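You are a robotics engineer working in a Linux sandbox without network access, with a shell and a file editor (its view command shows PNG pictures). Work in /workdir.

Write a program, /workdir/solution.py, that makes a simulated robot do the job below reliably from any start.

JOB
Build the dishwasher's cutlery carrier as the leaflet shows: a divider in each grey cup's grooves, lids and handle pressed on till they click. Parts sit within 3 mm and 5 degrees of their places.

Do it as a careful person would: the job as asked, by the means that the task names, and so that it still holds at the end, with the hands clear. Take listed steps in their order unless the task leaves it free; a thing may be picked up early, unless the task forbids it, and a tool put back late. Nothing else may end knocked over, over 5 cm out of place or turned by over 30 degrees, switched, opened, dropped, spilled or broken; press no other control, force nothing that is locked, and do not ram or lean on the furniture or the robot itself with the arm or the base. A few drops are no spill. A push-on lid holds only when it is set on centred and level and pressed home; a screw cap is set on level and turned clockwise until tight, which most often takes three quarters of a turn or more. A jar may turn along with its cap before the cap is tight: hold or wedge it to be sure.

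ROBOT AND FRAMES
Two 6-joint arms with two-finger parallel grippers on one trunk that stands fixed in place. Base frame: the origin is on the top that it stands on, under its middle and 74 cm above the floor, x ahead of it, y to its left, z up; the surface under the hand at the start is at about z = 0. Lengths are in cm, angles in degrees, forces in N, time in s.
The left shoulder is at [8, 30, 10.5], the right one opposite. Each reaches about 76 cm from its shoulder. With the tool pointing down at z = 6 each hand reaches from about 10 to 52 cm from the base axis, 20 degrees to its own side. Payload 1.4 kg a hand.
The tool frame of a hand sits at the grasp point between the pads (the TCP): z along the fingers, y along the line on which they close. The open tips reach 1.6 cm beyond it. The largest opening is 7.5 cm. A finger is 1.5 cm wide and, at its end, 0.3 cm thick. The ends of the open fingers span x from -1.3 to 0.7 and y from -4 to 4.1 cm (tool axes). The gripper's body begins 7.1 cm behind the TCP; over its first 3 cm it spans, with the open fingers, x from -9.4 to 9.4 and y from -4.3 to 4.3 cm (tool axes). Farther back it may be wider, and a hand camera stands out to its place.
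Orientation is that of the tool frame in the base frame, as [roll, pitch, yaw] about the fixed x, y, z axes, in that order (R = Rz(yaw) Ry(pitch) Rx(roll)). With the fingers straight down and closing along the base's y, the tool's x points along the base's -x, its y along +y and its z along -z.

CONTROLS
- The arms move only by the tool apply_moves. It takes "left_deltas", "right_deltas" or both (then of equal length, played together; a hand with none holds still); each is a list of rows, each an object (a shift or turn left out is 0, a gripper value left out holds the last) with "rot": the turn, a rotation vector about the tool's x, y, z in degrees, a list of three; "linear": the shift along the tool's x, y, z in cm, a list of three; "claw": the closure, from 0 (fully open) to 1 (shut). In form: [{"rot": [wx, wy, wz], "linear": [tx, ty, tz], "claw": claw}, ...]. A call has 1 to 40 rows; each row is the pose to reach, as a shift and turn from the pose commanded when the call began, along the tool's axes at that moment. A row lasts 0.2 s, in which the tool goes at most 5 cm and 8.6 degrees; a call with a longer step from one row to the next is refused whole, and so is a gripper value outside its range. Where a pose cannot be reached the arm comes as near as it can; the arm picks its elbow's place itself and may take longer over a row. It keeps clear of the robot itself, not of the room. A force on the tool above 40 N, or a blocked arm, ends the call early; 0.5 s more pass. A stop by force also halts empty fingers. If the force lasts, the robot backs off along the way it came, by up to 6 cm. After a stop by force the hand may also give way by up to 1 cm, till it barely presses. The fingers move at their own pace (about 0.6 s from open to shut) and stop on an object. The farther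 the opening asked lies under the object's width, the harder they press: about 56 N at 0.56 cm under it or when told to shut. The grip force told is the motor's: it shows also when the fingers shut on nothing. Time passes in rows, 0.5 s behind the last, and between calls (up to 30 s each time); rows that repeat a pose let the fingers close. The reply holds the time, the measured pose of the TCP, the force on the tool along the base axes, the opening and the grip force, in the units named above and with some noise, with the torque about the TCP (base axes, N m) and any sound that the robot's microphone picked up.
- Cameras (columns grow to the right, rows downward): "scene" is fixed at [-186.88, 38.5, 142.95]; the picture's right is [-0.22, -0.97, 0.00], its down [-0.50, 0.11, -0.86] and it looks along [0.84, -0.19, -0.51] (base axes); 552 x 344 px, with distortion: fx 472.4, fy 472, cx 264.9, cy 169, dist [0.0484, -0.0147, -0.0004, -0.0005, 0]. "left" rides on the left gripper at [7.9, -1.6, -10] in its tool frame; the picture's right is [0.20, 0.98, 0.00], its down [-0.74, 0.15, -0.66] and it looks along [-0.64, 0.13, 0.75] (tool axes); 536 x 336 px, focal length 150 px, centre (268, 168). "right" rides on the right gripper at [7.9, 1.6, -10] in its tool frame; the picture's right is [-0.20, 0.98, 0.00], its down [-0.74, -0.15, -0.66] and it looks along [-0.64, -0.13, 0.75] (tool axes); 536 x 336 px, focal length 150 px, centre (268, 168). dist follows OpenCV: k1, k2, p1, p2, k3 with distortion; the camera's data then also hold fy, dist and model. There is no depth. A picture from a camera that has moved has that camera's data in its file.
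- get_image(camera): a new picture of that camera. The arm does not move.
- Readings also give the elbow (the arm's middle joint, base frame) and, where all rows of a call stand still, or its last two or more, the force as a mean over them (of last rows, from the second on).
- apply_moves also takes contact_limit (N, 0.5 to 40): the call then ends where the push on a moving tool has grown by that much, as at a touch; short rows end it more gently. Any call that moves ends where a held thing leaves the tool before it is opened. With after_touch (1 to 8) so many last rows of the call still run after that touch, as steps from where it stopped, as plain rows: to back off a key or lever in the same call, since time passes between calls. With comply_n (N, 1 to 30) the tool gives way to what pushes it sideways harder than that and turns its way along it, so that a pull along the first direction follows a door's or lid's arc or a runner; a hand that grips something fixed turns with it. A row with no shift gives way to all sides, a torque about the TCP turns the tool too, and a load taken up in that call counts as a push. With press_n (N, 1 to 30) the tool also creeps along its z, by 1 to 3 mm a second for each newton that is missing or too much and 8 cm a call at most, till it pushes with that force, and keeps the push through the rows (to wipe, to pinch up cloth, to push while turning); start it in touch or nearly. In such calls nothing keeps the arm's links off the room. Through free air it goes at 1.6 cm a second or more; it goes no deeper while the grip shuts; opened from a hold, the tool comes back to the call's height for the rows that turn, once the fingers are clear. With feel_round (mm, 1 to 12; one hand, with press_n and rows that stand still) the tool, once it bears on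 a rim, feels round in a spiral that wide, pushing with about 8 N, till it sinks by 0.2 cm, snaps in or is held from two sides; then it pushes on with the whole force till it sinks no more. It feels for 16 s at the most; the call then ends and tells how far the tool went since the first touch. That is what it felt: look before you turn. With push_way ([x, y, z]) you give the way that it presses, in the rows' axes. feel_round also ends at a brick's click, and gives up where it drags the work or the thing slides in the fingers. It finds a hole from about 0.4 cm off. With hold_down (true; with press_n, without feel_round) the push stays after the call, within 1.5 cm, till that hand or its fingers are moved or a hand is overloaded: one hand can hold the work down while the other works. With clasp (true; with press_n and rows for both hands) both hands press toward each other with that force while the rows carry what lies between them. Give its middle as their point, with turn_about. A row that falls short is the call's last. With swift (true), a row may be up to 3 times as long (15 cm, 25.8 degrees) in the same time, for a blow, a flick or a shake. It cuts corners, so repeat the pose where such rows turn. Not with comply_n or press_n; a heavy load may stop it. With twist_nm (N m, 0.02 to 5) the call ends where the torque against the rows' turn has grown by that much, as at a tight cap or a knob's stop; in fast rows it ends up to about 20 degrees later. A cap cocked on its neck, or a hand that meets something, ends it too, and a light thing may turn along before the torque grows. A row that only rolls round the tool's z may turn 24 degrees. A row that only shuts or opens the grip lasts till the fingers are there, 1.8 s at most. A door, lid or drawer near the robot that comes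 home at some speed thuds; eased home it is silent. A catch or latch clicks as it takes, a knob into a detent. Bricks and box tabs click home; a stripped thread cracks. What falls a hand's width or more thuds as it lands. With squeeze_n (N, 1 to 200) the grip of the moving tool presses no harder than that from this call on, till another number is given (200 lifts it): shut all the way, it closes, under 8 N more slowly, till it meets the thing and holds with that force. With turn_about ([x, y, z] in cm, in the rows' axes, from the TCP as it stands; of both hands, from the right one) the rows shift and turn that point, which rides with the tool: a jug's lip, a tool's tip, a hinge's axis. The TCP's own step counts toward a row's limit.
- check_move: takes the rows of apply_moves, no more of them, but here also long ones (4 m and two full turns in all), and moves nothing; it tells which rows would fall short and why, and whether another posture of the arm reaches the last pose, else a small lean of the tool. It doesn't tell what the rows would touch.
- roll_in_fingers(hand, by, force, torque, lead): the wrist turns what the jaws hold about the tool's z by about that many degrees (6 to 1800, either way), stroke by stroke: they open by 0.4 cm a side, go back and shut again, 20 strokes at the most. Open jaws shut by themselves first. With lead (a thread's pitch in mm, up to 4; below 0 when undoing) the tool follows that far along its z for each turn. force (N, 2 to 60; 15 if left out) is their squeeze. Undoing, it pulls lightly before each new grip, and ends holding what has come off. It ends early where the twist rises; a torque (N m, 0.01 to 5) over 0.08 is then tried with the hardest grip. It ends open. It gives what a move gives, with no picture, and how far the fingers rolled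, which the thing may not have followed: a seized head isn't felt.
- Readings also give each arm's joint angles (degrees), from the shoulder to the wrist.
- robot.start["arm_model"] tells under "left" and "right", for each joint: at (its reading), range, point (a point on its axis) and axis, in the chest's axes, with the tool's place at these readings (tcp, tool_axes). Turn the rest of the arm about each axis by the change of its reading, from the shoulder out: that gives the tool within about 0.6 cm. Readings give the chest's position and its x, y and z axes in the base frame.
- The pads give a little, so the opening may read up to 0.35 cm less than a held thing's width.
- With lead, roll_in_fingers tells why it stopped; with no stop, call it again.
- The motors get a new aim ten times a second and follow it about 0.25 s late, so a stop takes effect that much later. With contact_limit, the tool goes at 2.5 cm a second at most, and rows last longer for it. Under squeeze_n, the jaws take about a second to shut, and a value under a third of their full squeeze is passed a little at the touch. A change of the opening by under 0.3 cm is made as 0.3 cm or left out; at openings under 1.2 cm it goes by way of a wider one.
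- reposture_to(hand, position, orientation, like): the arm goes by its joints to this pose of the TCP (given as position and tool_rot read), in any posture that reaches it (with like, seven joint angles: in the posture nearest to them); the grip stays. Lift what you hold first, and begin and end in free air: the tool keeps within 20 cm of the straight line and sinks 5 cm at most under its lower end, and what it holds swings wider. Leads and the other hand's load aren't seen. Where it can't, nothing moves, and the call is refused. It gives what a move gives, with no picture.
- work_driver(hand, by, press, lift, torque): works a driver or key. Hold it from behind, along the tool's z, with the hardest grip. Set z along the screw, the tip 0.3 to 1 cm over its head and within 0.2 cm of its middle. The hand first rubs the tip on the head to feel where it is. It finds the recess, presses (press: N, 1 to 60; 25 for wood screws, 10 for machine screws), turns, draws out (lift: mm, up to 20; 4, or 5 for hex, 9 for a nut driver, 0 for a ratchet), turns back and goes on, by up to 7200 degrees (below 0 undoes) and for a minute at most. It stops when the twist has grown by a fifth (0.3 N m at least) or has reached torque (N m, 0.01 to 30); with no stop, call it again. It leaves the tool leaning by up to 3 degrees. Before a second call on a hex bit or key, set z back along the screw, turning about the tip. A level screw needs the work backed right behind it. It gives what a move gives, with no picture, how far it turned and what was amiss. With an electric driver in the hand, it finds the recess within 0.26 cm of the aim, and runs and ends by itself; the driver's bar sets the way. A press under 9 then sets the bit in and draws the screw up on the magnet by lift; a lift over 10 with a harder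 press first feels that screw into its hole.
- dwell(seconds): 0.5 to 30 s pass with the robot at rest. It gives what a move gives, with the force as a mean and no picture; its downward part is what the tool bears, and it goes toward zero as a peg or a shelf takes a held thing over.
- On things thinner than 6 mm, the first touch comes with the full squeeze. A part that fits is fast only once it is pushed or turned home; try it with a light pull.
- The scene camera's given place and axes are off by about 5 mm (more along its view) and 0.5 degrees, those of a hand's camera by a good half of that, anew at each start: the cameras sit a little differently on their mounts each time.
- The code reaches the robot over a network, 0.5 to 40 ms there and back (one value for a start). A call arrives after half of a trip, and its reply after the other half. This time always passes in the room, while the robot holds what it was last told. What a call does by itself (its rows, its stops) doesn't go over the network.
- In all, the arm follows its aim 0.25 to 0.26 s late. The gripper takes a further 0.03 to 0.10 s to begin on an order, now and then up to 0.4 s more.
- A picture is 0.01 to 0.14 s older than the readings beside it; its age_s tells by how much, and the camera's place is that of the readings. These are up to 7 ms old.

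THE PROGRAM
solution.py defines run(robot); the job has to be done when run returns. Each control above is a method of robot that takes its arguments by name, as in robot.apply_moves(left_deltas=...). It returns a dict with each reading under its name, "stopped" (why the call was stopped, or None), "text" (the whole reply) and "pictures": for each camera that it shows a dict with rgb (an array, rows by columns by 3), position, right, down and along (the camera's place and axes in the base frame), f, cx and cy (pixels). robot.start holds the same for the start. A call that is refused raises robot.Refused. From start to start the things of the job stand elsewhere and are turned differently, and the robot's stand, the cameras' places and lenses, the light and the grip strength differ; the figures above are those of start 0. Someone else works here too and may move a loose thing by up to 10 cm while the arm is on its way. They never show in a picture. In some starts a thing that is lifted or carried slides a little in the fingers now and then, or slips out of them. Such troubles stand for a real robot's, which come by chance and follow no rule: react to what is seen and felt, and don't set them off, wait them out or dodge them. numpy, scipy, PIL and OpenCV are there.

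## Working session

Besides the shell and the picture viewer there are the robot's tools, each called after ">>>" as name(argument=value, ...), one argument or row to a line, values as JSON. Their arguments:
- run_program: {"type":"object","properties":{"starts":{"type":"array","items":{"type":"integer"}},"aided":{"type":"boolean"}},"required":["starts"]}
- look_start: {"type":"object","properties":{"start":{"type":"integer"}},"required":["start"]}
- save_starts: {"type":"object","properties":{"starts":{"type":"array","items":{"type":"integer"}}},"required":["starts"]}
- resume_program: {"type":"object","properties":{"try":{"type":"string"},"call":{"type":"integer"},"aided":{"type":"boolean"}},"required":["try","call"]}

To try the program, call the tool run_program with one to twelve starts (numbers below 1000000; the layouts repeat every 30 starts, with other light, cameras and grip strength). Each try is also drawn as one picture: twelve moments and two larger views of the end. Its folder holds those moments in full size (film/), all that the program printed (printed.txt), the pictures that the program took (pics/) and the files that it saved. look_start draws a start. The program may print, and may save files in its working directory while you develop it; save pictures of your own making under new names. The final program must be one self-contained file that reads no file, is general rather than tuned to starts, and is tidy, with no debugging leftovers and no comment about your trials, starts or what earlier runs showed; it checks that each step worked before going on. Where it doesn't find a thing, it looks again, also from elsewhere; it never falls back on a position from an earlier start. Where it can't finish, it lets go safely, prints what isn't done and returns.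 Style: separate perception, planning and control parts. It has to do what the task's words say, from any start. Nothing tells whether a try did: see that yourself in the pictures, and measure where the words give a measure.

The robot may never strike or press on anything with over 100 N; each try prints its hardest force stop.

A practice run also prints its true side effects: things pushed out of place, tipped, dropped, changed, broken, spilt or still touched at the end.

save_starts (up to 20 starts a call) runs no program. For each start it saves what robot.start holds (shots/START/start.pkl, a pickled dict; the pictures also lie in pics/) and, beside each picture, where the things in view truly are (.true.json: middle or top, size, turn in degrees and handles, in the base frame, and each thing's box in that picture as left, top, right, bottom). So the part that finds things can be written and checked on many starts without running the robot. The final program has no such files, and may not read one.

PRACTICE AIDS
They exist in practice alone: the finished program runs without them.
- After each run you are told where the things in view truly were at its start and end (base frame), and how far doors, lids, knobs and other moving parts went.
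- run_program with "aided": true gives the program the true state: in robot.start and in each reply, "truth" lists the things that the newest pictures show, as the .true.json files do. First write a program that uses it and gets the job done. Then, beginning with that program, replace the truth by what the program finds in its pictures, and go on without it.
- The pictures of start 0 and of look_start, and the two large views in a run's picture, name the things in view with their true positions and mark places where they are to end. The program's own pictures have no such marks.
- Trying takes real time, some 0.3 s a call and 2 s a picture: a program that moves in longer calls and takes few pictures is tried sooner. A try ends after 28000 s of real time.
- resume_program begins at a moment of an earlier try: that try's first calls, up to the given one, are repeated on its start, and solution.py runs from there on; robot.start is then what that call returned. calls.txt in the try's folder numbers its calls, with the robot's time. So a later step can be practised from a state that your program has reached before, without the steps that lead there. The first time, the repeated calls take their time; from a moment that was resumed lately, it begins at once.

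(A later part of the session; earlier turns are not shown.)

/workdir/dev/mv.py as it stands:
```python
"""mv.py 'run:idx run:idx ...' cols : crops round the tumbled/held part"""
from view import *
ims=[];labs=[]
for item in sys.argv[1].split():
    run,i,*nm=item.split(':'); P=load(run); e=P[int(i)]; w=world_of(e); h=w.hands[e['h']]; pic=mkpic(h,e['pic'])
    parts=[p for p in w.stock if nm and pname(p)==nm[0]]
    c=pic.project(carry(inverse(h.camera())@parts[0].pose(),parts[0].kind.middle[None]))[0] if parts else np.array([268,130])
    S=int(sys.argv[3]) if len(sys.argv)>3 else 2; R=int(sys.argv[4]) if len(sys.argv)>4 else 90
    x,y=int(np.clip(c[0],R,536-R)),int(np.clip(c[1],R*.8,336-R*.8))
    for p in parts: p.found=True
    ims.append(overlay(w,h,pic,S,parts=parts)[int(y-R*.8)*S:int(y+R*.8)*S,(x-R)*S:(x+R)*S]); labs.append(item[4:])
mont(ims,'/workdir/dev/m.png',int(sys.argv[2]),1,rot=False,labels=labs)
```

View /workdir/dev/m.png

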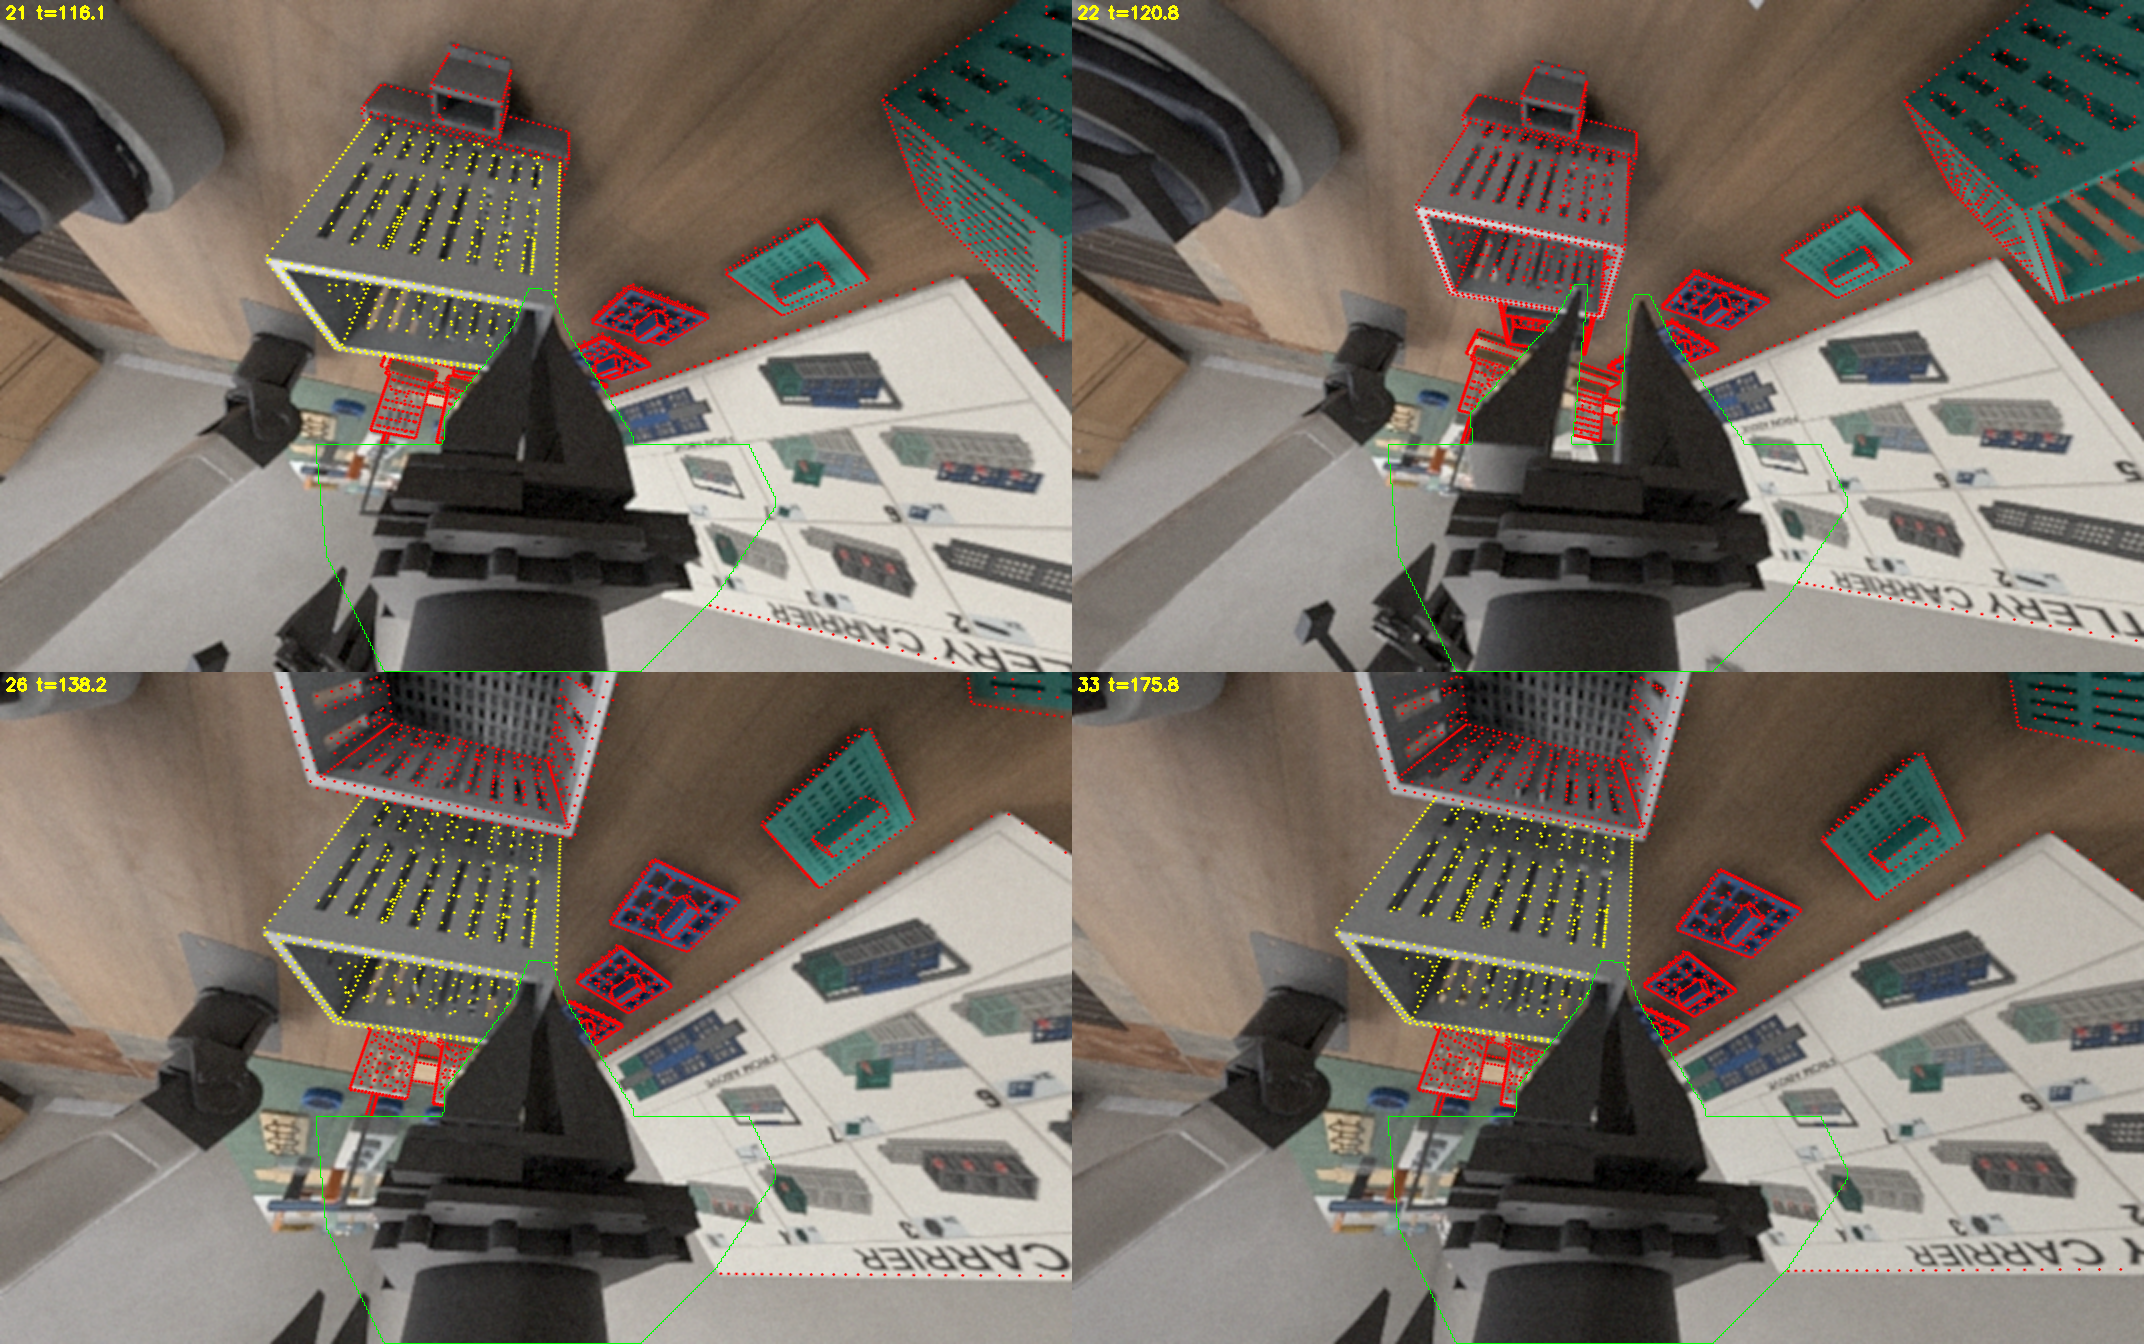

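```bash
cd /workdir && awk '/#202\] green cup/,/#225\] hand/' runs/021_start83/trace.txt | cut -c1-200; python3 dev/mv.py "$(awk '/#191\] SETBACK/,/#225\] hand/' runs/021_start83/trace.txt | grep -o '^  pic[0-9]*' | sed 's/  pic/021_start83:/; s/$/:green_cup0/' | tail -10 | tr '\n' ' ')" 5 2 100
```

```text
[403.4 #202] green cup left cost 6.72 [-0.   -3.2   1.47] None
   #203 t=406.9 l rows=15 {} [42.67 16.69  8.06] F [ 0.5  0.1 -0.4] w 7.49 
  pic84 #204 t=406.9 l jump 0.40 0.69  green_cup0:0.69/187/1.00 e=[ 0.07  0.29 -0.11] -1.8 tilt 91.0/90 others 0.73 0.77 0.72 0.00 0.00
   #205 t=407.9 l rows=2 {} [42.16 16.56  7.47] F [ 1.  -0.2 -0.2] w 7.49 
  pic85 #206 t=407.9 l jump 0.04 0.07  green_cup0:0.65/221/1.00 e=[ 0.11  0.3  -0.11] -1.7 tilt 91.0/90 others 0.73 0.74 0.75 0.00 0.00
   #207 t=409.6 l rows=5 {} [43.28 15.48  6.88] F [-1.5  0.6  0.3] w 7.49 
  pic86 #208 t=409.6 l jump 0.09 0.28  green_cup0:0.64/215/1.00 e=[ 0.12  0.3  -0.12] -1.6 tilt 90.9/90 others 0.73 0.78 0.76 0.00 0.00
   #209 t=411.4 l rows=6 {} [45.56 13.67  6.17] F [-0.5  0.8  0.7] w 7.49 
   #210 t=412.7 l rows=1 {'squeeze_n': 40} [45.67 13.63  6.14] F [1.  0.3 0.8] w 5.74 
[412.7 #210] width 5.74
   #211 t=414.4 l rows=6 {} [45.68 13.74  8.73] F [ 1.   0.9 -0.9] w 5.74 
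  pic87 #212 t=414.4 l jump 0.23 0.38  green_cup0:0.68/170/0.75 e=[-0.1   0.28 -0.13] 0.7 tilt 91.1/89 others 0.68 0.41 0.74 0.00 0.00
[414.4 #212] hand over green cup right 0.69 False [-2.75 -2.    8.9 ] [37.93 10.25 25.3 ]
   #213 t=419.6 l rows=11 {} [35.59 11.43 27.65] F [0.9 1.3 0.8] w 5.74 
  pic88 #214 t=419.6 l jump 0.09 0.22  green_cup0:0.66/186/0.76 e=[ 0.08  0.22 -0.26] 0.7 tilt 72.5/107 others 0.63 0.68 0.64 0.61 0.71
   #215 t=424.6 r rows=20 {} [29.88  1.71 30.77] F [ 1.1 -1.7 -0.8] w 2.62 
  pic89 #216 t=424.6 r jump 0.29 0.61  green_cup0:0.74/330/0.96 e=[ 0.19  0.32 -0.16] 1.1 tilt 72.3/107 others 0.00 0.00 0.00 0.00 0.00
   #217 t=426.2 r rows=5 {} [31.13  3.28 30.69] F [-0.6 -0.6  0.6] w 2.62 
  pic90 #218 t=426.2 r jump 0.16 0.32  green_cup0:0.72/368/0.95 e=[ 0.2   0.32 -0.17] 1.2 tilt 72.2/107 others 0.00 0.00 0.00 0.00 0.00
   #219 t=428.0 r rows=6 {} [33.03  4.46 29.79] F [-4.3 -5.3  0. ] w 2.62 
   #220 t=428.9 r rows=2 {} [33.21  4.56 29.7 ] F [-4.6 -7.7 -0.9] w 2.62 
   #221 t=430.2 r rows=4 {} [33.22  4.71 29.6 ] F [-4.8 -7.4 -0.4] w 2.62 
   #222 t=431.7 r rows=1 {'squeeze_n': 40} [33.32  4.81 29.76] F [-4.5 -6.1 -1. ] w 0.00 
[431.7 #222] width 0.00
   #223 t=432.8 r rows=2 {} [33.45  4.8  30.19] F [-2.9 -6.2  0.1] w 2.58 
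   #224 t=434.8 r rows=7 {} [30.32  2.43 31.03] F [ 0.2  0.8 -0.3] w 2.58 
[434.8 #224] SETBACK Setback('missed the green cup')
   #225 t=441.5 r rows=20 {} [ 24.19 -38.4   25.98] F [1.4 0.3 1.2] w 2.58 
[441.5 #225] hand over green cup right 1.01 False [-2.75 -2.    8.9 ] [26.62 10.32 30.99]
```

View /workdir/dev/m.png

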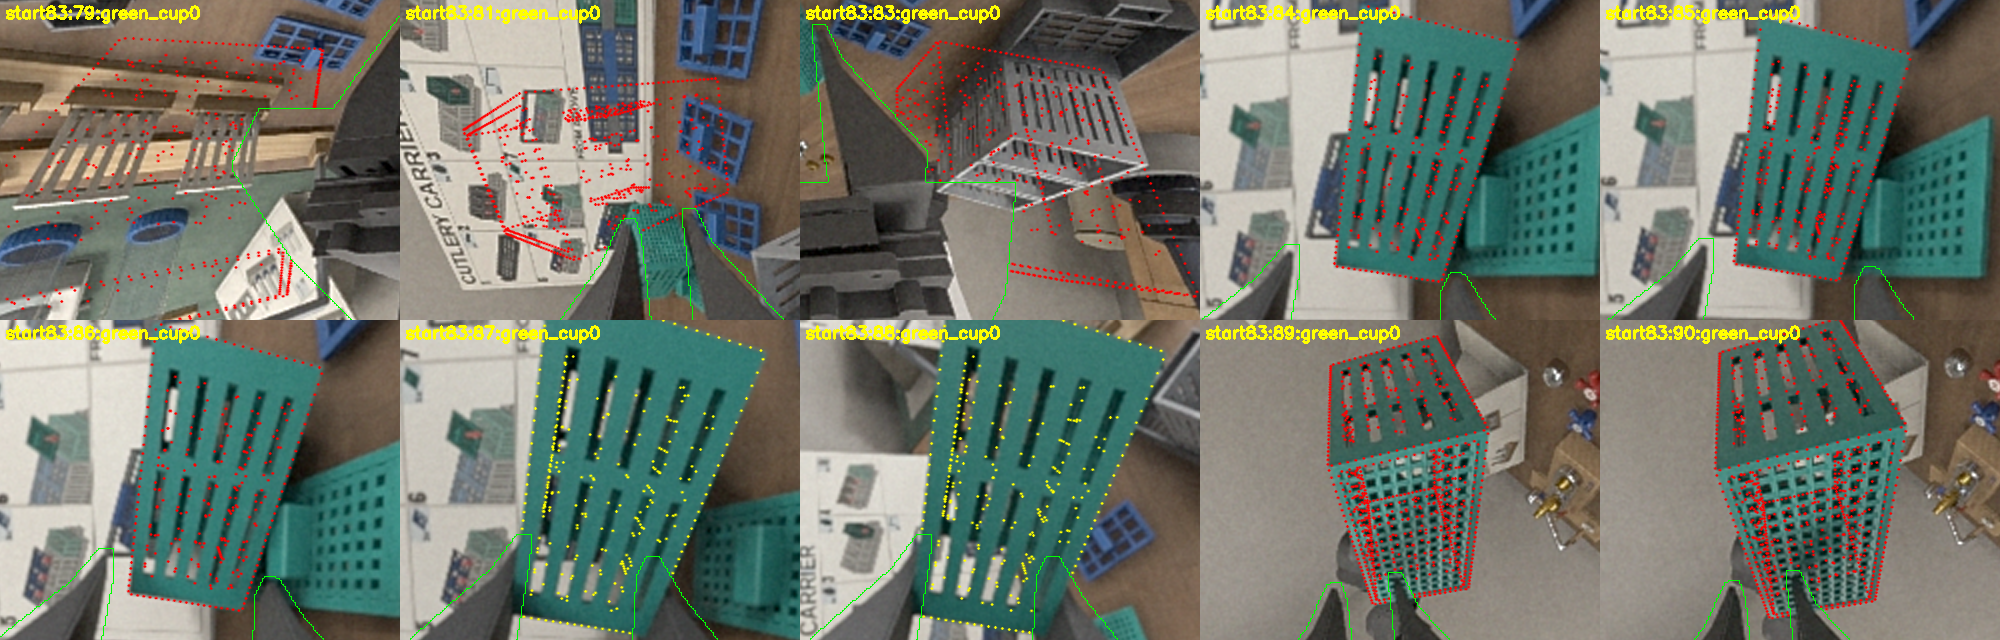

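```bash
cd /workdir && awk '/#197\] divider/,/#222\]/' runs/021_start86/trace.txt | cut -c1-250 | head -40; awk '/#366\] handle/,/#384 /' runs/021_start72/trace.txt | cut -c1-230 | grep -v "^   #"; grep level runs/021_start72/trace.txt | tail -10
```

```text
[368.1 #197] divider left cost 1.45 [-0.39 -0.01  8.17] [1 1]
   #198 t=372.5 l rows=16 {} [23.8   0.07 21.69] F [-1.2  0.1  0. ] w 0.23 
  pic75 #199 t=372.5 l jump 0.29 0.25  divider0:0.68/57/0.64 e=[-0.99  0.5   0.13] -0.7 tilt 11.7/168 grey_cup0:0.67/372/0.82 e=[-1.02 -0.01  0.02] -0.3 tilt 0.1/0 others 0.55 0.64 0.54 0.62
   #200 t=374.5 l rows=5 {} [23.53 -0.74 20.38] F [-0.5 -0.1  0.2] w 0.23 
  pic76 #201 t=374.5 l jump 0.04 0.06  divider0:0.62/56/0.63 e=[-1.17  0.43  0.1 ] -0.4 tilt 11.6/168 grey_cup0:0.67/376/0.82 e=[-1.12 -0.12  0.02] -0.5 tilt 0.1/0 others 0.52 0.63 0.53 0.62
   #202 t=375.8 l rows=2 {} [23.45 -0.81 20.27] F [ 0.9 -0.8 -0.7] w 0.23 
   #203 t=377.0 l rows=2 {} [23.5  -0.84 20.29] F [0.8 0.4 0.3] w 0.23 
   #204 t=381.2 l rows=18 {} [23.32 -2.15 19.56] F [0.1 2.4 3.2] w 0.23 
  SLIP grey_cup0 [-0.39  0.03  0.42  0.46 -0.38  0.11]
  pic77 #205 t=381.2 l jump 0.04 0.21  divider0:0.61/57/0.65 e=[-1.15  0.32  0.02] -0.6 tilt 1.6/178 grey_cup0:0.59/368/0.86 e=[-1.13 -0.36  0.24] -0.5 tilt 0.6/4 others 0.67 0.62 0.50 0.62
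[381.2 #205] level 8.44 9.31 [ 0.19  0.04  9.23 -0.89  1.88 -0.15]
[381.2 #205] attempt failed
   #206 t=384.2 l rows=7 {} [23.75 -0.87 22.18] F [ 0.4 -0.4  0.8] w 0.23 
  pic78 #207 t=384.2 l jump 0.14 0.22  divider0:0.68/57/0.65 e=[-1.04  0.33 -0.01] -0.7 tilt 11.2/168 grey_cup0:0.60/373/0.81 e=[-1.05 -0.31  0.38] -0.5 tilt 0.6/0 others 0.00 0.56 0.46 0.57
   #208 t=386.0 l rows=4 {} [23.78 -0.96 20.84] F [ 0.8 -0.2  1. ] w 0.23 
  pic79 #209 t=386.0 l jump 0.06 0.06  divider0:0.66/57/0.65 e=[-1.03  0.34  0.03] -0.3 tilt 11.7/167 grey_cup0:0.58/373/0.82 e=[-1.03 -0.29  0.35] -0.5 tilt 0.6/0 others 0.00 0.59 0.52 0.53
   #210 t=387.3 l rows=2 {} [23.66 -0.9  20.81] F [0.3 0.5 1.5] w 0.23 
   #211 t=388.2 l rows=2 {} [23.73 -1.07 20.94] F [-0.2 -1.   0.5] w 0.23 
   #212 t=392.4 l rows=18 {} [23.54 -2.34 19.6 ] F [0.1 1.  2.1] w 0.23 
  pic80 #213 t=392.4 l jump 0.22 0.43  divider0:0.63/52/0.62 e=[-1.04  0.49 -0.21] -0.5 tilt 0.1/178 grey_cup0:0.58/373/0.87 e=[-1.06 -0.15  0.24] -0.5 tilt 0.6/3 others 0.71 0.61 0.57 0.79
[392.4 #213] level 8.86 9.12 [ 0.06 -0.08  9.1  -0.48  0.37  0.07]
   #214 t=397.9 l rows=23 {} [23.45 -2.3  19.57] F [0.7 1.2 5.3] w 0.23 
  pic81 #215 t=397.9 l jump 0.04 0.10  divider0:0.66/52/0.60 e=[-1.07  0.47 -0.19] -0.3 tilt 1.3/177 grey_cup0:0.59/376/0.87 e=[-1.06 -0.15  0.14] -0.6 tilt 0.6/3 others 0.69 0.61 0.55 0.78
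[397.9 #215] level 7.75 9.09 [-0.05 -0.09  9.02 -1.    1.52  0.2 ]
[397.9 #215] attempt failed
   #216 t=400.2 l rows=7 {} [23.75 -0.64 22.21] F [ 1.9 -1.3  1.1] w 0.23 
  pic82 #217 t=400.2 l jump 0.18 0.36  divider0:0.64/57/0.65 e=[-1.    0.3  -0.12] -0.7 tilt 12.3/167 grey_cup0:0.60/365/0.81 e=[-1.   -0.26  0.33] -0.6 tilt 0.6/0 others 0.00 0.66 0.52 0.58
   #218 t=402.1 l rows=5 {} [23.75 -1.02 20.92] F [ 0.7 -0.4  0.1] w 0.23 
  pic83 #219 t=402.1 l jump 0.06 0.11  divider0:0.63/57/0.65 e=[-1.06  0.3  -0.21] -0.4 tilt 11.5/167 grey_cup0:0.57/377/0.81 e=[-1.03 -0.28  0.33] -0.6 tilt 0.6/0 others 0.00 0.63 0.55 0.56
   #220 t=403.5 l rows=2 {} [23.66 -0.97 20.94] F [0.1 0.1 0.4] w 0.23 
   #221 t=407.6 l rows=18 {} [23.41 -2.28 19.63] F [0.7 0.2 1.5] w 0.23 
  pic84 #222 t=407.6 l jump 0.18 0.41  divider0:0.66/52/0.62 e=[-1.08  0.45 -0.27] -0.7 tilt 0.4/178 grey_cup0:0.56/361/0.86 e=[-1.04 -0.1   0.22] -0.6 tilt 0.5/3 others 0.68 0.63 0.58 0.78
[407.6 #222] level 8.86 9.08 [ 0.05  0.11  9.06 -0.08  0.53 -0.13]
[636.1 #366] handle left cost 1.80 [ 0.02  0.02 16.17] [-1  1]
  pic139 #368 t=640.2 l jump 0.27 0.10  handle0:0.50/152/0.34 e=[-0.27 -0.41 -0.32] -0.2 tilt 15.5/15 frame0:0.00/0/0.00 BAD e=[-0.48  0.28  0.01] 0.3 tilt 0.0/0 others 0.85 0.00 0.68 0.76
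  pic141 #372 t=647.8 l jump 0.08 0.19  handle0:0.47/116/0.24 e=[-0.36 -0.48 -0.29] -0.6 tilt 15.9/15 frame0:0.44/77/0.14 BAD e=[-0.47  0.28  0.01] 0.3 tilt 0.0/0 others 0.65 0.55 0.53 0.61
  pic142 #373 t=647.8 r jump 0.13 0.56  handle0:0.66/387/0.65 e=[-0.36 -0.46 -0.28] -0.7 tilt 15.7/15 frame0:0.79/94/0.27 e=[-0.48  0.28  0.01] 0.4 tilt 0.0/0 others 0.84 0.78 0.82 0.65
  pic143 #376 t=650.3 l jump 0.16 0.28  handle0:0.43/115/0.24 BAD e=[-0.36 -0.34 -0.34] -0.7 tilt 15.9/15 frame0:0.46/79/0.14 e=[-0.47  0.28  0.01] 0.4 tilt 0.0/0 others 0.66 0.69 0.46 0.57
  pic144 #377 t=650.3 r jump 0.03 0.04  handle0:0.64/301/0.55 e=[-0.43 -0.34 -0.15] -0.7 tilt 15.8/15 frame0:0.78/95/0.27 e=[-0.47  0.28  0.01] 0.4 tilt 0.0/0 others 0.84 0.80 0.82 0.70
  pic145 #382 t=662.2 l jump 0.00 0.00  handle0:0.26/117/0.24 BAD e=[-0.32 -0.63 -0.4 ] -0.8 tilt 2.4/1 frame0:0.00/0/0.00 BAD e=[-0.57  0.28  0.01] 0.4 tilt 0.0/0 others 0.83 0.00 0.55 0.00
  pic146 #383 t=662.2 r jump 0.01 0.03  handle0:0.36/323/0.51 BAD e=[-0.32 -0.62 -0.39] -0.8 tilt 2.4/1 frame0:0.76/97/0.27 e=[-0.57  0.28  0.01] 0.4 tilt 0.0/0 others 0.84 0.74 0.81 0.73
[662.2 #383] level 1.50 3.39 [ 1.06  0.    2.83  0.64 -2.29 -0.13]
[662.2 #383] attempt failed
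[662.2 #383] level 1.50 3.39 [ 1.06  0.    2.83  0.64 -2.29 -0.13]
[679.9 #396] level 1.50 3.49 [ 1.02 -0.05  2.97  0.48 -2.1  -0.12]
[697.8 #409] level 1.50 3.41 [ 1.01  0.02  2.91  0.57 -2.02 -0.18]
[716.7 #422] level 1.50 3.28 [ 0.74  0.05  2.86  0.78 -1.65 -0.03]
[750.8 #442] level 1.50 3.55 [-0.02  0.43  3.33  1.54 -0.81  0.46]
[768.8 #454] level 1.50 3.41 [ 0.07  0.6   3.15  1.74 -0.96  0.34]
[786.5 #465] level 1.50 3.63 [ 0.06  0.62  3.41  1.79 -0.76  0.77]
[806.1 #478] level 1.50 3.70 [ 0.24  0.4   3.42  1.75 -1.01  0.33]
[837.7 #496] level 1.50 3.59 [ 0.09  0.49  3.35  1.48 -0.91  0.41]
[856.0 #509] level 1.50 2.00 [ 0.4   0.17  1.92  0.73 -0.28 -0.03]
```

```bash
cd /workdir && wc -l src/*.py && cat src/g_job.py
```

```text
   240 src/a_geometry.py
   152 src/b_parts.py
   529 src/c_perception.py
   256 src/d_search.py
   556 src/e_planning.py
   151 src/f_control.py
   456 src/g_job.py
  2340 total
# ======================================================================================
# The job
# ======================================================================================

class Builder:
    """Works through the leaflet, checking each step and looking again when one fails."""

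    EASY = 4.5

    def __init__(self, robot):
        self.world = world = World()
        self.arms = {hand: Arm(robot, world, side) for side, hand in world.hands.items()}
        self.frame, self.seats, self.racks, self.setbacks = world.add(FRAME), [], {}, 0
        for kind in [GREEN_CUP, GREEN_LID] + [BLUE_LID] * 3:
            world.add(kind)
        for kind, stand, xs in ((DIVIDER, DIVIDER_STAND, (-DIVIDER_PITCH, 0, DIVIDER_PITCH)),
                                (HANDLE, HANDLE_STAND, (0,))):
            holder = world.add(stand)
            for x in xs:
                rack = Seat(kind, holder, shift(x, 0, STAND_FLOOR), stand.plain.high[2] - STAND_FLOOR,
                            spread(0.1, 0.07, 0.02, 1, 0.2, 0.5))
                rack.fill(world.add(kind))
                self.racks[rack.part] = rack
        for kind in [LEAFLET] + [GREY_CUP] * 3:
            world.add(kind)

    def note(self, *words):
        pass

    # Looking

    def survey(self):
        """Sweeps both cameras over the table and finds what is on it."""
        pictures = []
        for arm in self.arms.values():
            arm.rise()
        for hand, arm in self.arms.items():
            for count, view in enumerate(SWEEP):
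                arm.follow([arm.aim, survey_joints(hand.sign, *view)])
                pictures.append(arm.picture())
                if count < 3:
                    self.world.measure_mount(hand, pictures[-1])
            arm.follow([arm.aim, parked_joints(hand.sign)])
        calibrate(self.world, pictures)
        for root in self.world.missing():
            find(self.world, pictures, root)

    def look_round(self, point):
        """Pictures of a place on the table from close by, from three sides."""
        hands = [hand for hand in self.arms if not self.world.load(hand)]
        arm, pictures = self.use(max(hands, key=lambda hand: hand.sign * point[1])), []
        targets = np.r_[point[:2], 2.5] + CUBE * [8, 8, 2.5]
        for bearing in self.world.rng.uniform(0, 120) + np.array([0, 120, 240]):
            if self.face(arm, targets, turn("z", bearing)[:3, :3] @ [0.6, 0, 0.8]):
                arm.look()
                pictures.append(arm.latest)
        return pictures

    def face(self, arm, targets, direction):
        """Brings an arm's camera round to show the targets along a direction, and tells whether there was room."""
        for joints in best_views(self.world, arm.picture(), targets, direction)[::15]:
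            with contextlib.suppress(Setback):
                arm.travel(joints)
                return True
        return False

    def look_over(self):
        """Yields batches of pictures of the whole table, from fresh viewpoints."""
        for hand in self.arms:
            if not self.world.load(hand):
                arm, pictures = self.use(hand), []
                for view in SWEEP:
                    arm.travel(survey_joints(hand.sign, *view + self.world.rng.uniform(-12, 3, 2)))
                    arm.look()
                    pictures.append(arm.latest)
                yield pictures

    def searches(self, root):
        """Yields ever more pictures of where a missing thing may be, the place that they show and how strict to be."""
        close, wide = [], []
        for _ in range(2 * bool(root.hints)):
            close += self.look_round(root.hints[-1])
            yield close, root.hints[-1], 1.6
        for batch in self.look_over():
            wide += batch
            yield close + wide, None, 1.3
        if root.hints and root.kind in CARRIED:
            place = likeliest_place(self.world, wide, root)
            yield self.look_round(place), place, 1.6
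            yield close, root.hints[-1], 1.0
        yield close + wide, None, 1.0

    def seek(self, root, seat=None):
        """Looks for a missing thing: round the place where it last was, then over the whole table."""
        seats = [seat for seat in (seat, self.racks.get(root))
                 if seat and seat.kind is root.kind and seat.holder.root().found]
        if not any(pictures and find(self.world, pictures, root, near, seats, strictness)
                   for pictures, near, strictness in self.searches(root)):
            raise Setback(f"cannot find the {root.kind.name}")

    def confirm(self, arms, *parts):
        """Looks at parts; a thing on the table that no camera shows where it should be counts as lost."""
        fits = [item for arm in arms for item in arm.look(*parts).items()]
        for root in {part.root() for part in parts}:
            own = [fit for part, fit in fits if part.root() is root]
            if root.parent is None and not any(fit.good() for fit in own) and sum(fit.size for fit in own) > 40:
                root.lose()
                raise Setback(f"the {root.kind.name} is not where it was")

    def watcher(self, arm, entry):
        """Brings the other arm's camera round to watch the handle, if there is room for it."""
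        other = self.arms[self.world.other(arm.hand)]
        targets = carry(np.array([entry.poised(), entry.pose(entry.seat.depth)]), HANDLE_OUTLINE).reshape(-1, 3)
        return [other] if self.face(other, targets, entry.seat.pose()[:3, 1]) else []

    # Handling

    def use(self, hand):
        """The arm of that hand, the other one having made way."""
        self.park(self.world.other(hand))
        return self.arms[hand]

    def park(self, hand):
        if np.abs(hand.joints - parked_joints(hand.sign)).max() > 5:
            self.arms[hand].travel(parked_joints(hand.sign))

    def pinch(self, arm, part, grip):
        arm.travel(arm.joints_for(part.pose() @ grip.pose @ grip.back), grip.opening)
        self.confirm([arm], part)
        if np.linalg.norm((inverse(arm.hand.pose()) @ part.pose() @ grip.pose @ grip.back)[:2, 3]) > 0.9:
            arm.slide(part.pose() @ grip.pose @ grip.back)
            self.confirm([arm], part)
        arm.slide(part.pose() @ grip.pose @ shift(*0.65 * grip.back[:3, 3]))
        try:
            self.confirm([arm], part)
            arm.settle(part.pose() @ grip.pose, 0.2, tries=1 if grip.makeshift else 3)
            arm.grip()
            self.note("width", arm.hand.opening)
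            if not arm.holds(grip):
                if part.root().parent is None:
                    part.root().lose()
                raise Setback(f"missed the {part.kind.name}")
        except Setback:
            self.withdraw(arm, grip)
            raise
        arm.hand.grip = grip

    def withdraw(self, arm, grip):
        arm.set_opening(grip.opening)
        arm.slide(arm.hand.pose() @ grip.back)

    def grasp(self, arm, part, grip):
        """Closes the fingers on a part, which from then on rides with that hand."""
        self.pinch(arm, part, grip)
        part.hints.clear()
        off = to_twist(inverse(arm.hand.pose()) @ part.pose() @ grip.pose) * [1, 0, 1, 0, 1, 0]
        part.put(arm.hand, from_twist(off) @ inverse(grip.pose),
                 spread(0.12, 0.04, 0.12, 0.4, 0.6, 0.4, about=grip.pose),
                 spread(0.2, 0.01, 0.4, 0.1, 4, 0.1, about=grip.pose))

    def take(self, arm, part, grip):
        """Lifts a part clear of whatever it is in; if it slides to the fingertips, it is put back."""
        rack = self.racks[part] if isinstance(part.parent, Part) else None
        self.grasp(arm, part, grip)
        start, held, room = part.pose(), part.local(), Room(self.world, arm.hand)
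        for lift in range(4):
            arm.slide(raised(arm.hand.pose(), 3))
            arm.look(part)
            slid = (part.local() @ inverse(held))[2, 3]
            if lift == 0 and slid > 1.2 and self.setbacks < 4:
                arm.slide(raised(arm.hand.pose(), start[2, 3] - part.pose()[2, 3]), speed=0.8)
                if rack:
                    rack.fill(part, 0.3)
                else:
                    part.lay(start)
                self.withdraw(arm, grip)
                raise Setback(f"the {part.kind.name} slid in the fingers")
            if room.gaps(carry(part.pose(), part.kind.dots)[None])[0] > 0.1:
                break

    def hand_over(self, step):
        """Passes the held part to the other hand, in mid-air."""
        part, giver, taker = step.part, self.use(step.part.parent), self.arms[step.hand]
        self.note("hand over", part.kind.name, step.hand.side, step.cost, step.grip.makeshift, step.grip.pose[:3, 3], step.place.pose[:3, 3])
        giver.travel(giver.joints_for(step.place.pose @ inverse(part.local())))
        giver.look(part)
        self.grasp(taker, part, step.grip)
        self.withdraw(giver, giver.hand.grip)
        self.park(giver.hand)
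        taker.look(part)

    def set_down(self, arm, part, pose):
        arm.travel(arm.joints_for(raised(pose, 3) @ inverse(part.local())))
        arm.look(part)
        arm.slide(raised(pose, -0.1) @ inverse(part.local()), speed=1.0)
        part.lay(pose)

    def enter(self, arm, cameras, part, entry, sweep):
        """One attempt to bring the part from its waiting pose past the rims of the seat."""
        def tool(pose):
            return pose @ inverse(part.local())

        tip, holder = (part.local() @ entry.flip @ entry.tip)[:3, 3], entry.seat.holder
        self.confirm(cameras, part, holder)
        arm.settle(tool(entry.poised()), 0.25, tip, 2)
        self.confirm(cameras, part, holder)
        arm.settle(tool(entry.poised()), 0.15, tip, 2)
        for paths in entry.stages(sweep):
            for speed, poses in paths:
                arm.slide(*map(tool, poses), speed=speed)
            for camera in cameras:
                camera.look(part, holder)
            self.note("level", entry.height(poses[-1]), entry.height(part.pose()), to_twist(inverse(entry.seat.pose() @ entry.flip) @ part.pose()) * [1, 1, 1, 57, 57, 57])
            if not entry.reached(part.pose(), poses[-1]):
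                return False
        return True

    def lower(self, arm, part, seat, tool):
        """Takes a part that is inside its seat down to the bottom, where a lid or the handle has to click."""
        if seat.depth > 1:
            arm.slide(raised(tool, -0.2), speed=1.0, contact_limit=12)
        return part.kind not in CLICKING or seat not in self.seats or arm.press(seat.pose()[:3, 3])

    def insert(self, arm, part, entry):
        """Seats the held part, trying anew if it meets a rim."""
        def tool(pose):
            return pose @ inverse(part.local())

        seat, cameras, arm.clicked = entry.seat, [arm], False
        arm.travel(arm.joints_for(tool(entry.approach()[0])))
        if part.kind is HANDLE:
            arm.look(part, seat.holder)
            arm.slide(tool(entry.waiting()))
            cameras += self.watcher(arm, entry)
        try:
            for sweep in (0.3, 0.4, 0.4, 0.5):
                if self.enter(arm, cameras, part, entry, sweep) and self.lower(arm, part, seat, tool(entry.pose(0))):
                    self.note("lowered", entry.height(part.pose()))
                    seat.fill(part, 0 if arm.clicked else 0.2 + max(entry.height(part.pose()), 0))
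                    return
                self.note("attempt failed")
                arm.slide(tool(entry.pose(seat.depth + 0.5)), tool(entry.waiting()))
                arm.relax()
                for root in (part, seat.holder.root()):
                    root.loosen(root.slack / 4)
            raise Setback(f"the {part.kind.name} does not go in")
        except Setback:
            if part.parent is arm.hand:
                self.use(arm.hand).slide(*map(tool, entry.approach()[::-1]))
            raise

    def carry_out(self, step):
        arm, part, place = self.use(step.hand), step.part, step.place
        self.note(part.kind.name, step.hand.side, "cost", step.cost, step.grip.pose[:3, 3], place and (place.entry.corner if place.entry else place.pose[:2, 3]))
        if part.parent is not step.hand:
            self.take(arm, part, step.grip)
        if place is None:
            return
        if place.entry:
            self.insert(arm, part, place.entry)
        else:
            self.set_down(arm, part, place.pose)
        self.withdraw(arm, step.grip)
        self.confirm([arm], part)

    def push_home(self, seat):
        """Grips a part that stands too high in its seat and takes it down."""
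        part = seat.part
        seat.pushes += 1
        place = Place(raised(part.pose(), -seat.rise()), [part.pose()])
        step = Mover(self.world, part).direct([place])
        self.note("push home", part.kind.name, seat.rise(), step.cost)
        if step.cost < np.inf:
            arm = self.use(step.hand)
            self.pinch(arm, part, step.grip)
            arm.clicked = False
            try:
                self.lower(arm, part, seat, raised(arm.hand.pose(), -seat.rise()))
                seat.fill(part, 0.3)
            finally:
                self.withdraw(arm, step.grip)
            self.confirm([arm], part)

    def haul(self, step):
        """Draws the carrier across the table by one of its parts."""
        arm, part = self.use(step.hand), step.part
        self.note("haul", part.kind.name, step.hand.side, step.cost, step.place.pose[:2, 3])
        self.pinch(arm, part, step.grip)
        to_tool, to_frame = (inverse(part.pose()) @ pose for pose in (arm.hand.pose(), self.frame.pose()))
        try:
            arm.slide(*[raised(pose, 0.15) @ to_tool for pose in step.place.way], speed=0.8, contact_limit=15)
        finally:
            pose = arm.hand.pose() @ inverse(to_tool) @ to_frame
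            self.frame.lay(on_table(*pose[:2, 3], heading(pose)), 0.4)
            self.withdraw(arm, step.grip)
        self.confirm([arm], part, self.frame)

    def drag(self, step):
        """Draws a tumbled part into the open under the fingertips; where it ends up has to be seen."""
        arm, part, grip = self.use(step.hand), step.part, step.grip
        self.note("drag", part.kind.name, step.hand.side, step.cost, part.pose()[:3, 3], step.place.pose[:3, 3], gap(part.pose(), step.place.pose)[1])
        arm.travel(arm.joints_for(part.pose() @ grip.pose @ grip.back), grip.opening)
        self.confirm([arm], part)
        motions = step.place.way @ inverse(step.place.way[0])
        tool = part.pose() @ grip.pose
        try:
            arm.settle(raised(tool, 0.6), 0.2, tries=2)
            arm.slide(*motions @ raised(tool, -1.5), speed=0.8, contact_limit=25)
        finally:
            part.lay(arm.hand.pose() @ inverse(grip.pose))
            part.lose()
            self.withdraw(arm, grip)
        self.setbacks += 1

    # The leaflet's order

    def next_seat(self):
        """The first empty seat."""
        if not self.seats:
            way = np.sign(np.cos(np.radians(heading(self.frame.pose()) - HANDY_YAW)))
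            self.seats = [Seat(kind, self.frame, shift(way * BAY_PITCH * bay, 0, FRAME_FLOOR), FRAME_WALL - FRAME_FLOOR,
                               spread(0.06, 0.07, 0.02, 0.1, 0.1, 0.6))
                          for kind, bay in ((GREY_CUP, 1.5), (GREY_CUP, 0.5), (GREY_CUP, -0.5), (GREEN_CUP, -1.5))]
        cups = [seat.part for seat in self.seats[:4]]
        if len(self.seats) == 4 and all(cups):
            snug = spread(0.03, 0.03, 0.02, 0.2, 0.2, 0.4)
            self.seats += [Seat(DIVIDER, cup, shift(0, 0, CUP_FLOOR), CUP_HEIGHT - CUP_FLOOR, snug) for cup in cups[:3]]
            self.seats += [Seat(kind, cup, shift(0, 0, CUP_HEIGHT - LID_SKIRT_HEIGHT), LID_SKIRT_HEIGHT, snug)
                           for cup, kind in zip(cups, [BLUE_LID] * 3 + [GREEN_LID])]
            self.seats += [Seat(HANDLE, self.frame, shift(0, 0, FRAME_FLOOR), SOCKET_TOP - FRAME_FLOOR,
                                spread(0.08, 0.08, 0.03, 1.5, 0.1, 0.3))]
        return next((seat for seat in self.seats if seat.part is None), None)

    def advance(self):
        """Does the next thing that the job needs. Returns False once nothing is left."""
        if not self.frame.found:
            self.seek(self.frame)
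        seat = self.next_seat()
        proud = [other for other in self.seats if other.part and other.rise() > PROUD and other.pushes < 2]
        if proud and not any(map(self.world.load, self.arms)):
            self.push_home(proud[0])
            return True
        if seat is None:
            return False
        spare = [part for part in self.world.stock
                 if part.kind is seat.kind and all(part is not other.part for other in self.seats)]
        held = next((part for part in spare if part.parent in self.arms), None)
        step = self.step_with(held, seat) if held else self.step_toward(spare, seat)
        if step.cost == np.inf:
            if held:
                self.let_go(self.arms[held.parent], held)
            raise Setback(f"no way to seat a {seat.kind.name}")
        if held and step.hand is not held.parent:
            self.hand_over(step)
        elif not step.drags:
            self.carry_out(step)
        elif step.part.root() is self.frame:
            self.haul(step)
        else:
            self.drag(step)
        self.setbacks *= seat.part is None
        return True

    def step_toward(self, spare, seat):
        """The next step while the hands are empty. A tumbled part comes first, as it may lie in the way."""
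        for part in spare:
            if not part.root().found:
                self.seek(part.root(), seat)
        whim, tumbled = 0.7 * self.setbacks, [part for part in spare if part.parent is None and part.tumbled]
        standing = [part for part in spare if part not in tumbled]
        step = first_possible([
            lambda: cheapest(self.step_up(part, seat, whim) for part in tumbled),
            lambda: self.step_on(standing, seat, whim) if standing else Step(),
            lambda: cheapest(choose_rescue(self.world, part, whim) for part in standing if self.setbacks)])
        if step.cost == np.inf:
            for part in spare:
                part.root().lose()
        return step

    def step_on(self, parts, seat, whim):
        """The step that takes a part toward the seat or, if that is awkward, the carrier to a handier place."""
        step = choose_step(self.world, parts, seat, whim)
        if step.cost > (2 * self.EASY if seat.kind in CUPS + LIDS else self.EASY):
            return first_possible([lambda: choose_haul(self.world, self.frame), lambda: step])
        return step

    def step_up(self, part, seat, whim):
        """The step that picks up a tumbled part, or draws it into the open if it is hard to get at."""
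        step = first_possible([lambda: choose_step(self.world, [part], seat, whim),
                               lambda: choose_rescue(self.world, part, whim)])
        if step.cost > 12 + whim or self.setbacks % 3 == 0 < self.setbacks:
            return first_possible([lambda: choose_drag(self.world, part, whim), lambda: step])
        return step

    def step_with(self, part, seat):
        """The next step with a part in hand: on to its seat if the grip allows, else to a fresh grip."""
        whim = 0.7 * self.setbacks
        seat_it = functools.partial(choose_step, self.world, [part], seat, whim)
        hand_over = functools.partial(choose_hand_over, self.world, part, seat, whim)
        put_away = functools.partial(self.put_away, part)
        if part.parent.grip.makeshift:
            return first_possible([put_away, hand_over] if part.kind in CUPS else [hand_over, put_away])
        if self.setbacks % 3 == 2:
            return first_possible([put_away, seat_it, hand_over])
        return first_possible([seat_it, hand_over, put_away] if part in self.racks else [seat_it, put_away, hand_over])

    def put_away(self, part):
        """The step that returns a held part to its stand or sets it on the table."""
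        mover = Mover(self.world, part)
        return mover.direct(self.racks[part].places() if part in self.racks else mover.spots())

    def work(self):
        for _ in range(80):
            try:
                if not self.advance():
                    return
            except (Setback, ValueError) as setback:
                print("Setback:", setback)
                self.note("SETBACK", repr(setback))
                self.setbacks += 1
            if self.setbacks > 12:
                return

    def let_go(self, arm, part):
        """Puts a held part away, or else lowers it onto what lies beneath."""
        with contextlib.suppress(Setback):
            step = self.put_away(part)
            if step.cost < np.inf:
                self.carry_out(step)
        if part.parent is arm.hand:
            with contextlib.suppress(Setback):
                arm.slide(raised(arm.hand.pose(), -carry(part.pose(), part.kind.dots)[:, 2].min()), contact_limit=6)
            part.lose()
            self.withdraw(arm, arm.hand.grip)

    def leave(self):
        """Lets go of anything still held, takes the hands away and tells what is left undone."""
        for hand, arm in self.arms.items():
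            with contextlib.suppress(Setback):
                if part := self.world.load(hand):
                    self.let_go(arm, part)
                self.park(hand)
        undone = [part.kind for part in self.world.stock if part.kind in CARRIED]
        for seat in self.seats:
            if seat.part and seat.rise() < PROUD:
                undone.remove(seat.kind)
        print("Not in place: " + ", ".join(kind.name for kind in undone) if undone else "The carrier is built.")


def run(robot):
    builder = Builder(robot)
    try:
        builder.survey()
        builder.work()
    finally:
        builder.leave()
```

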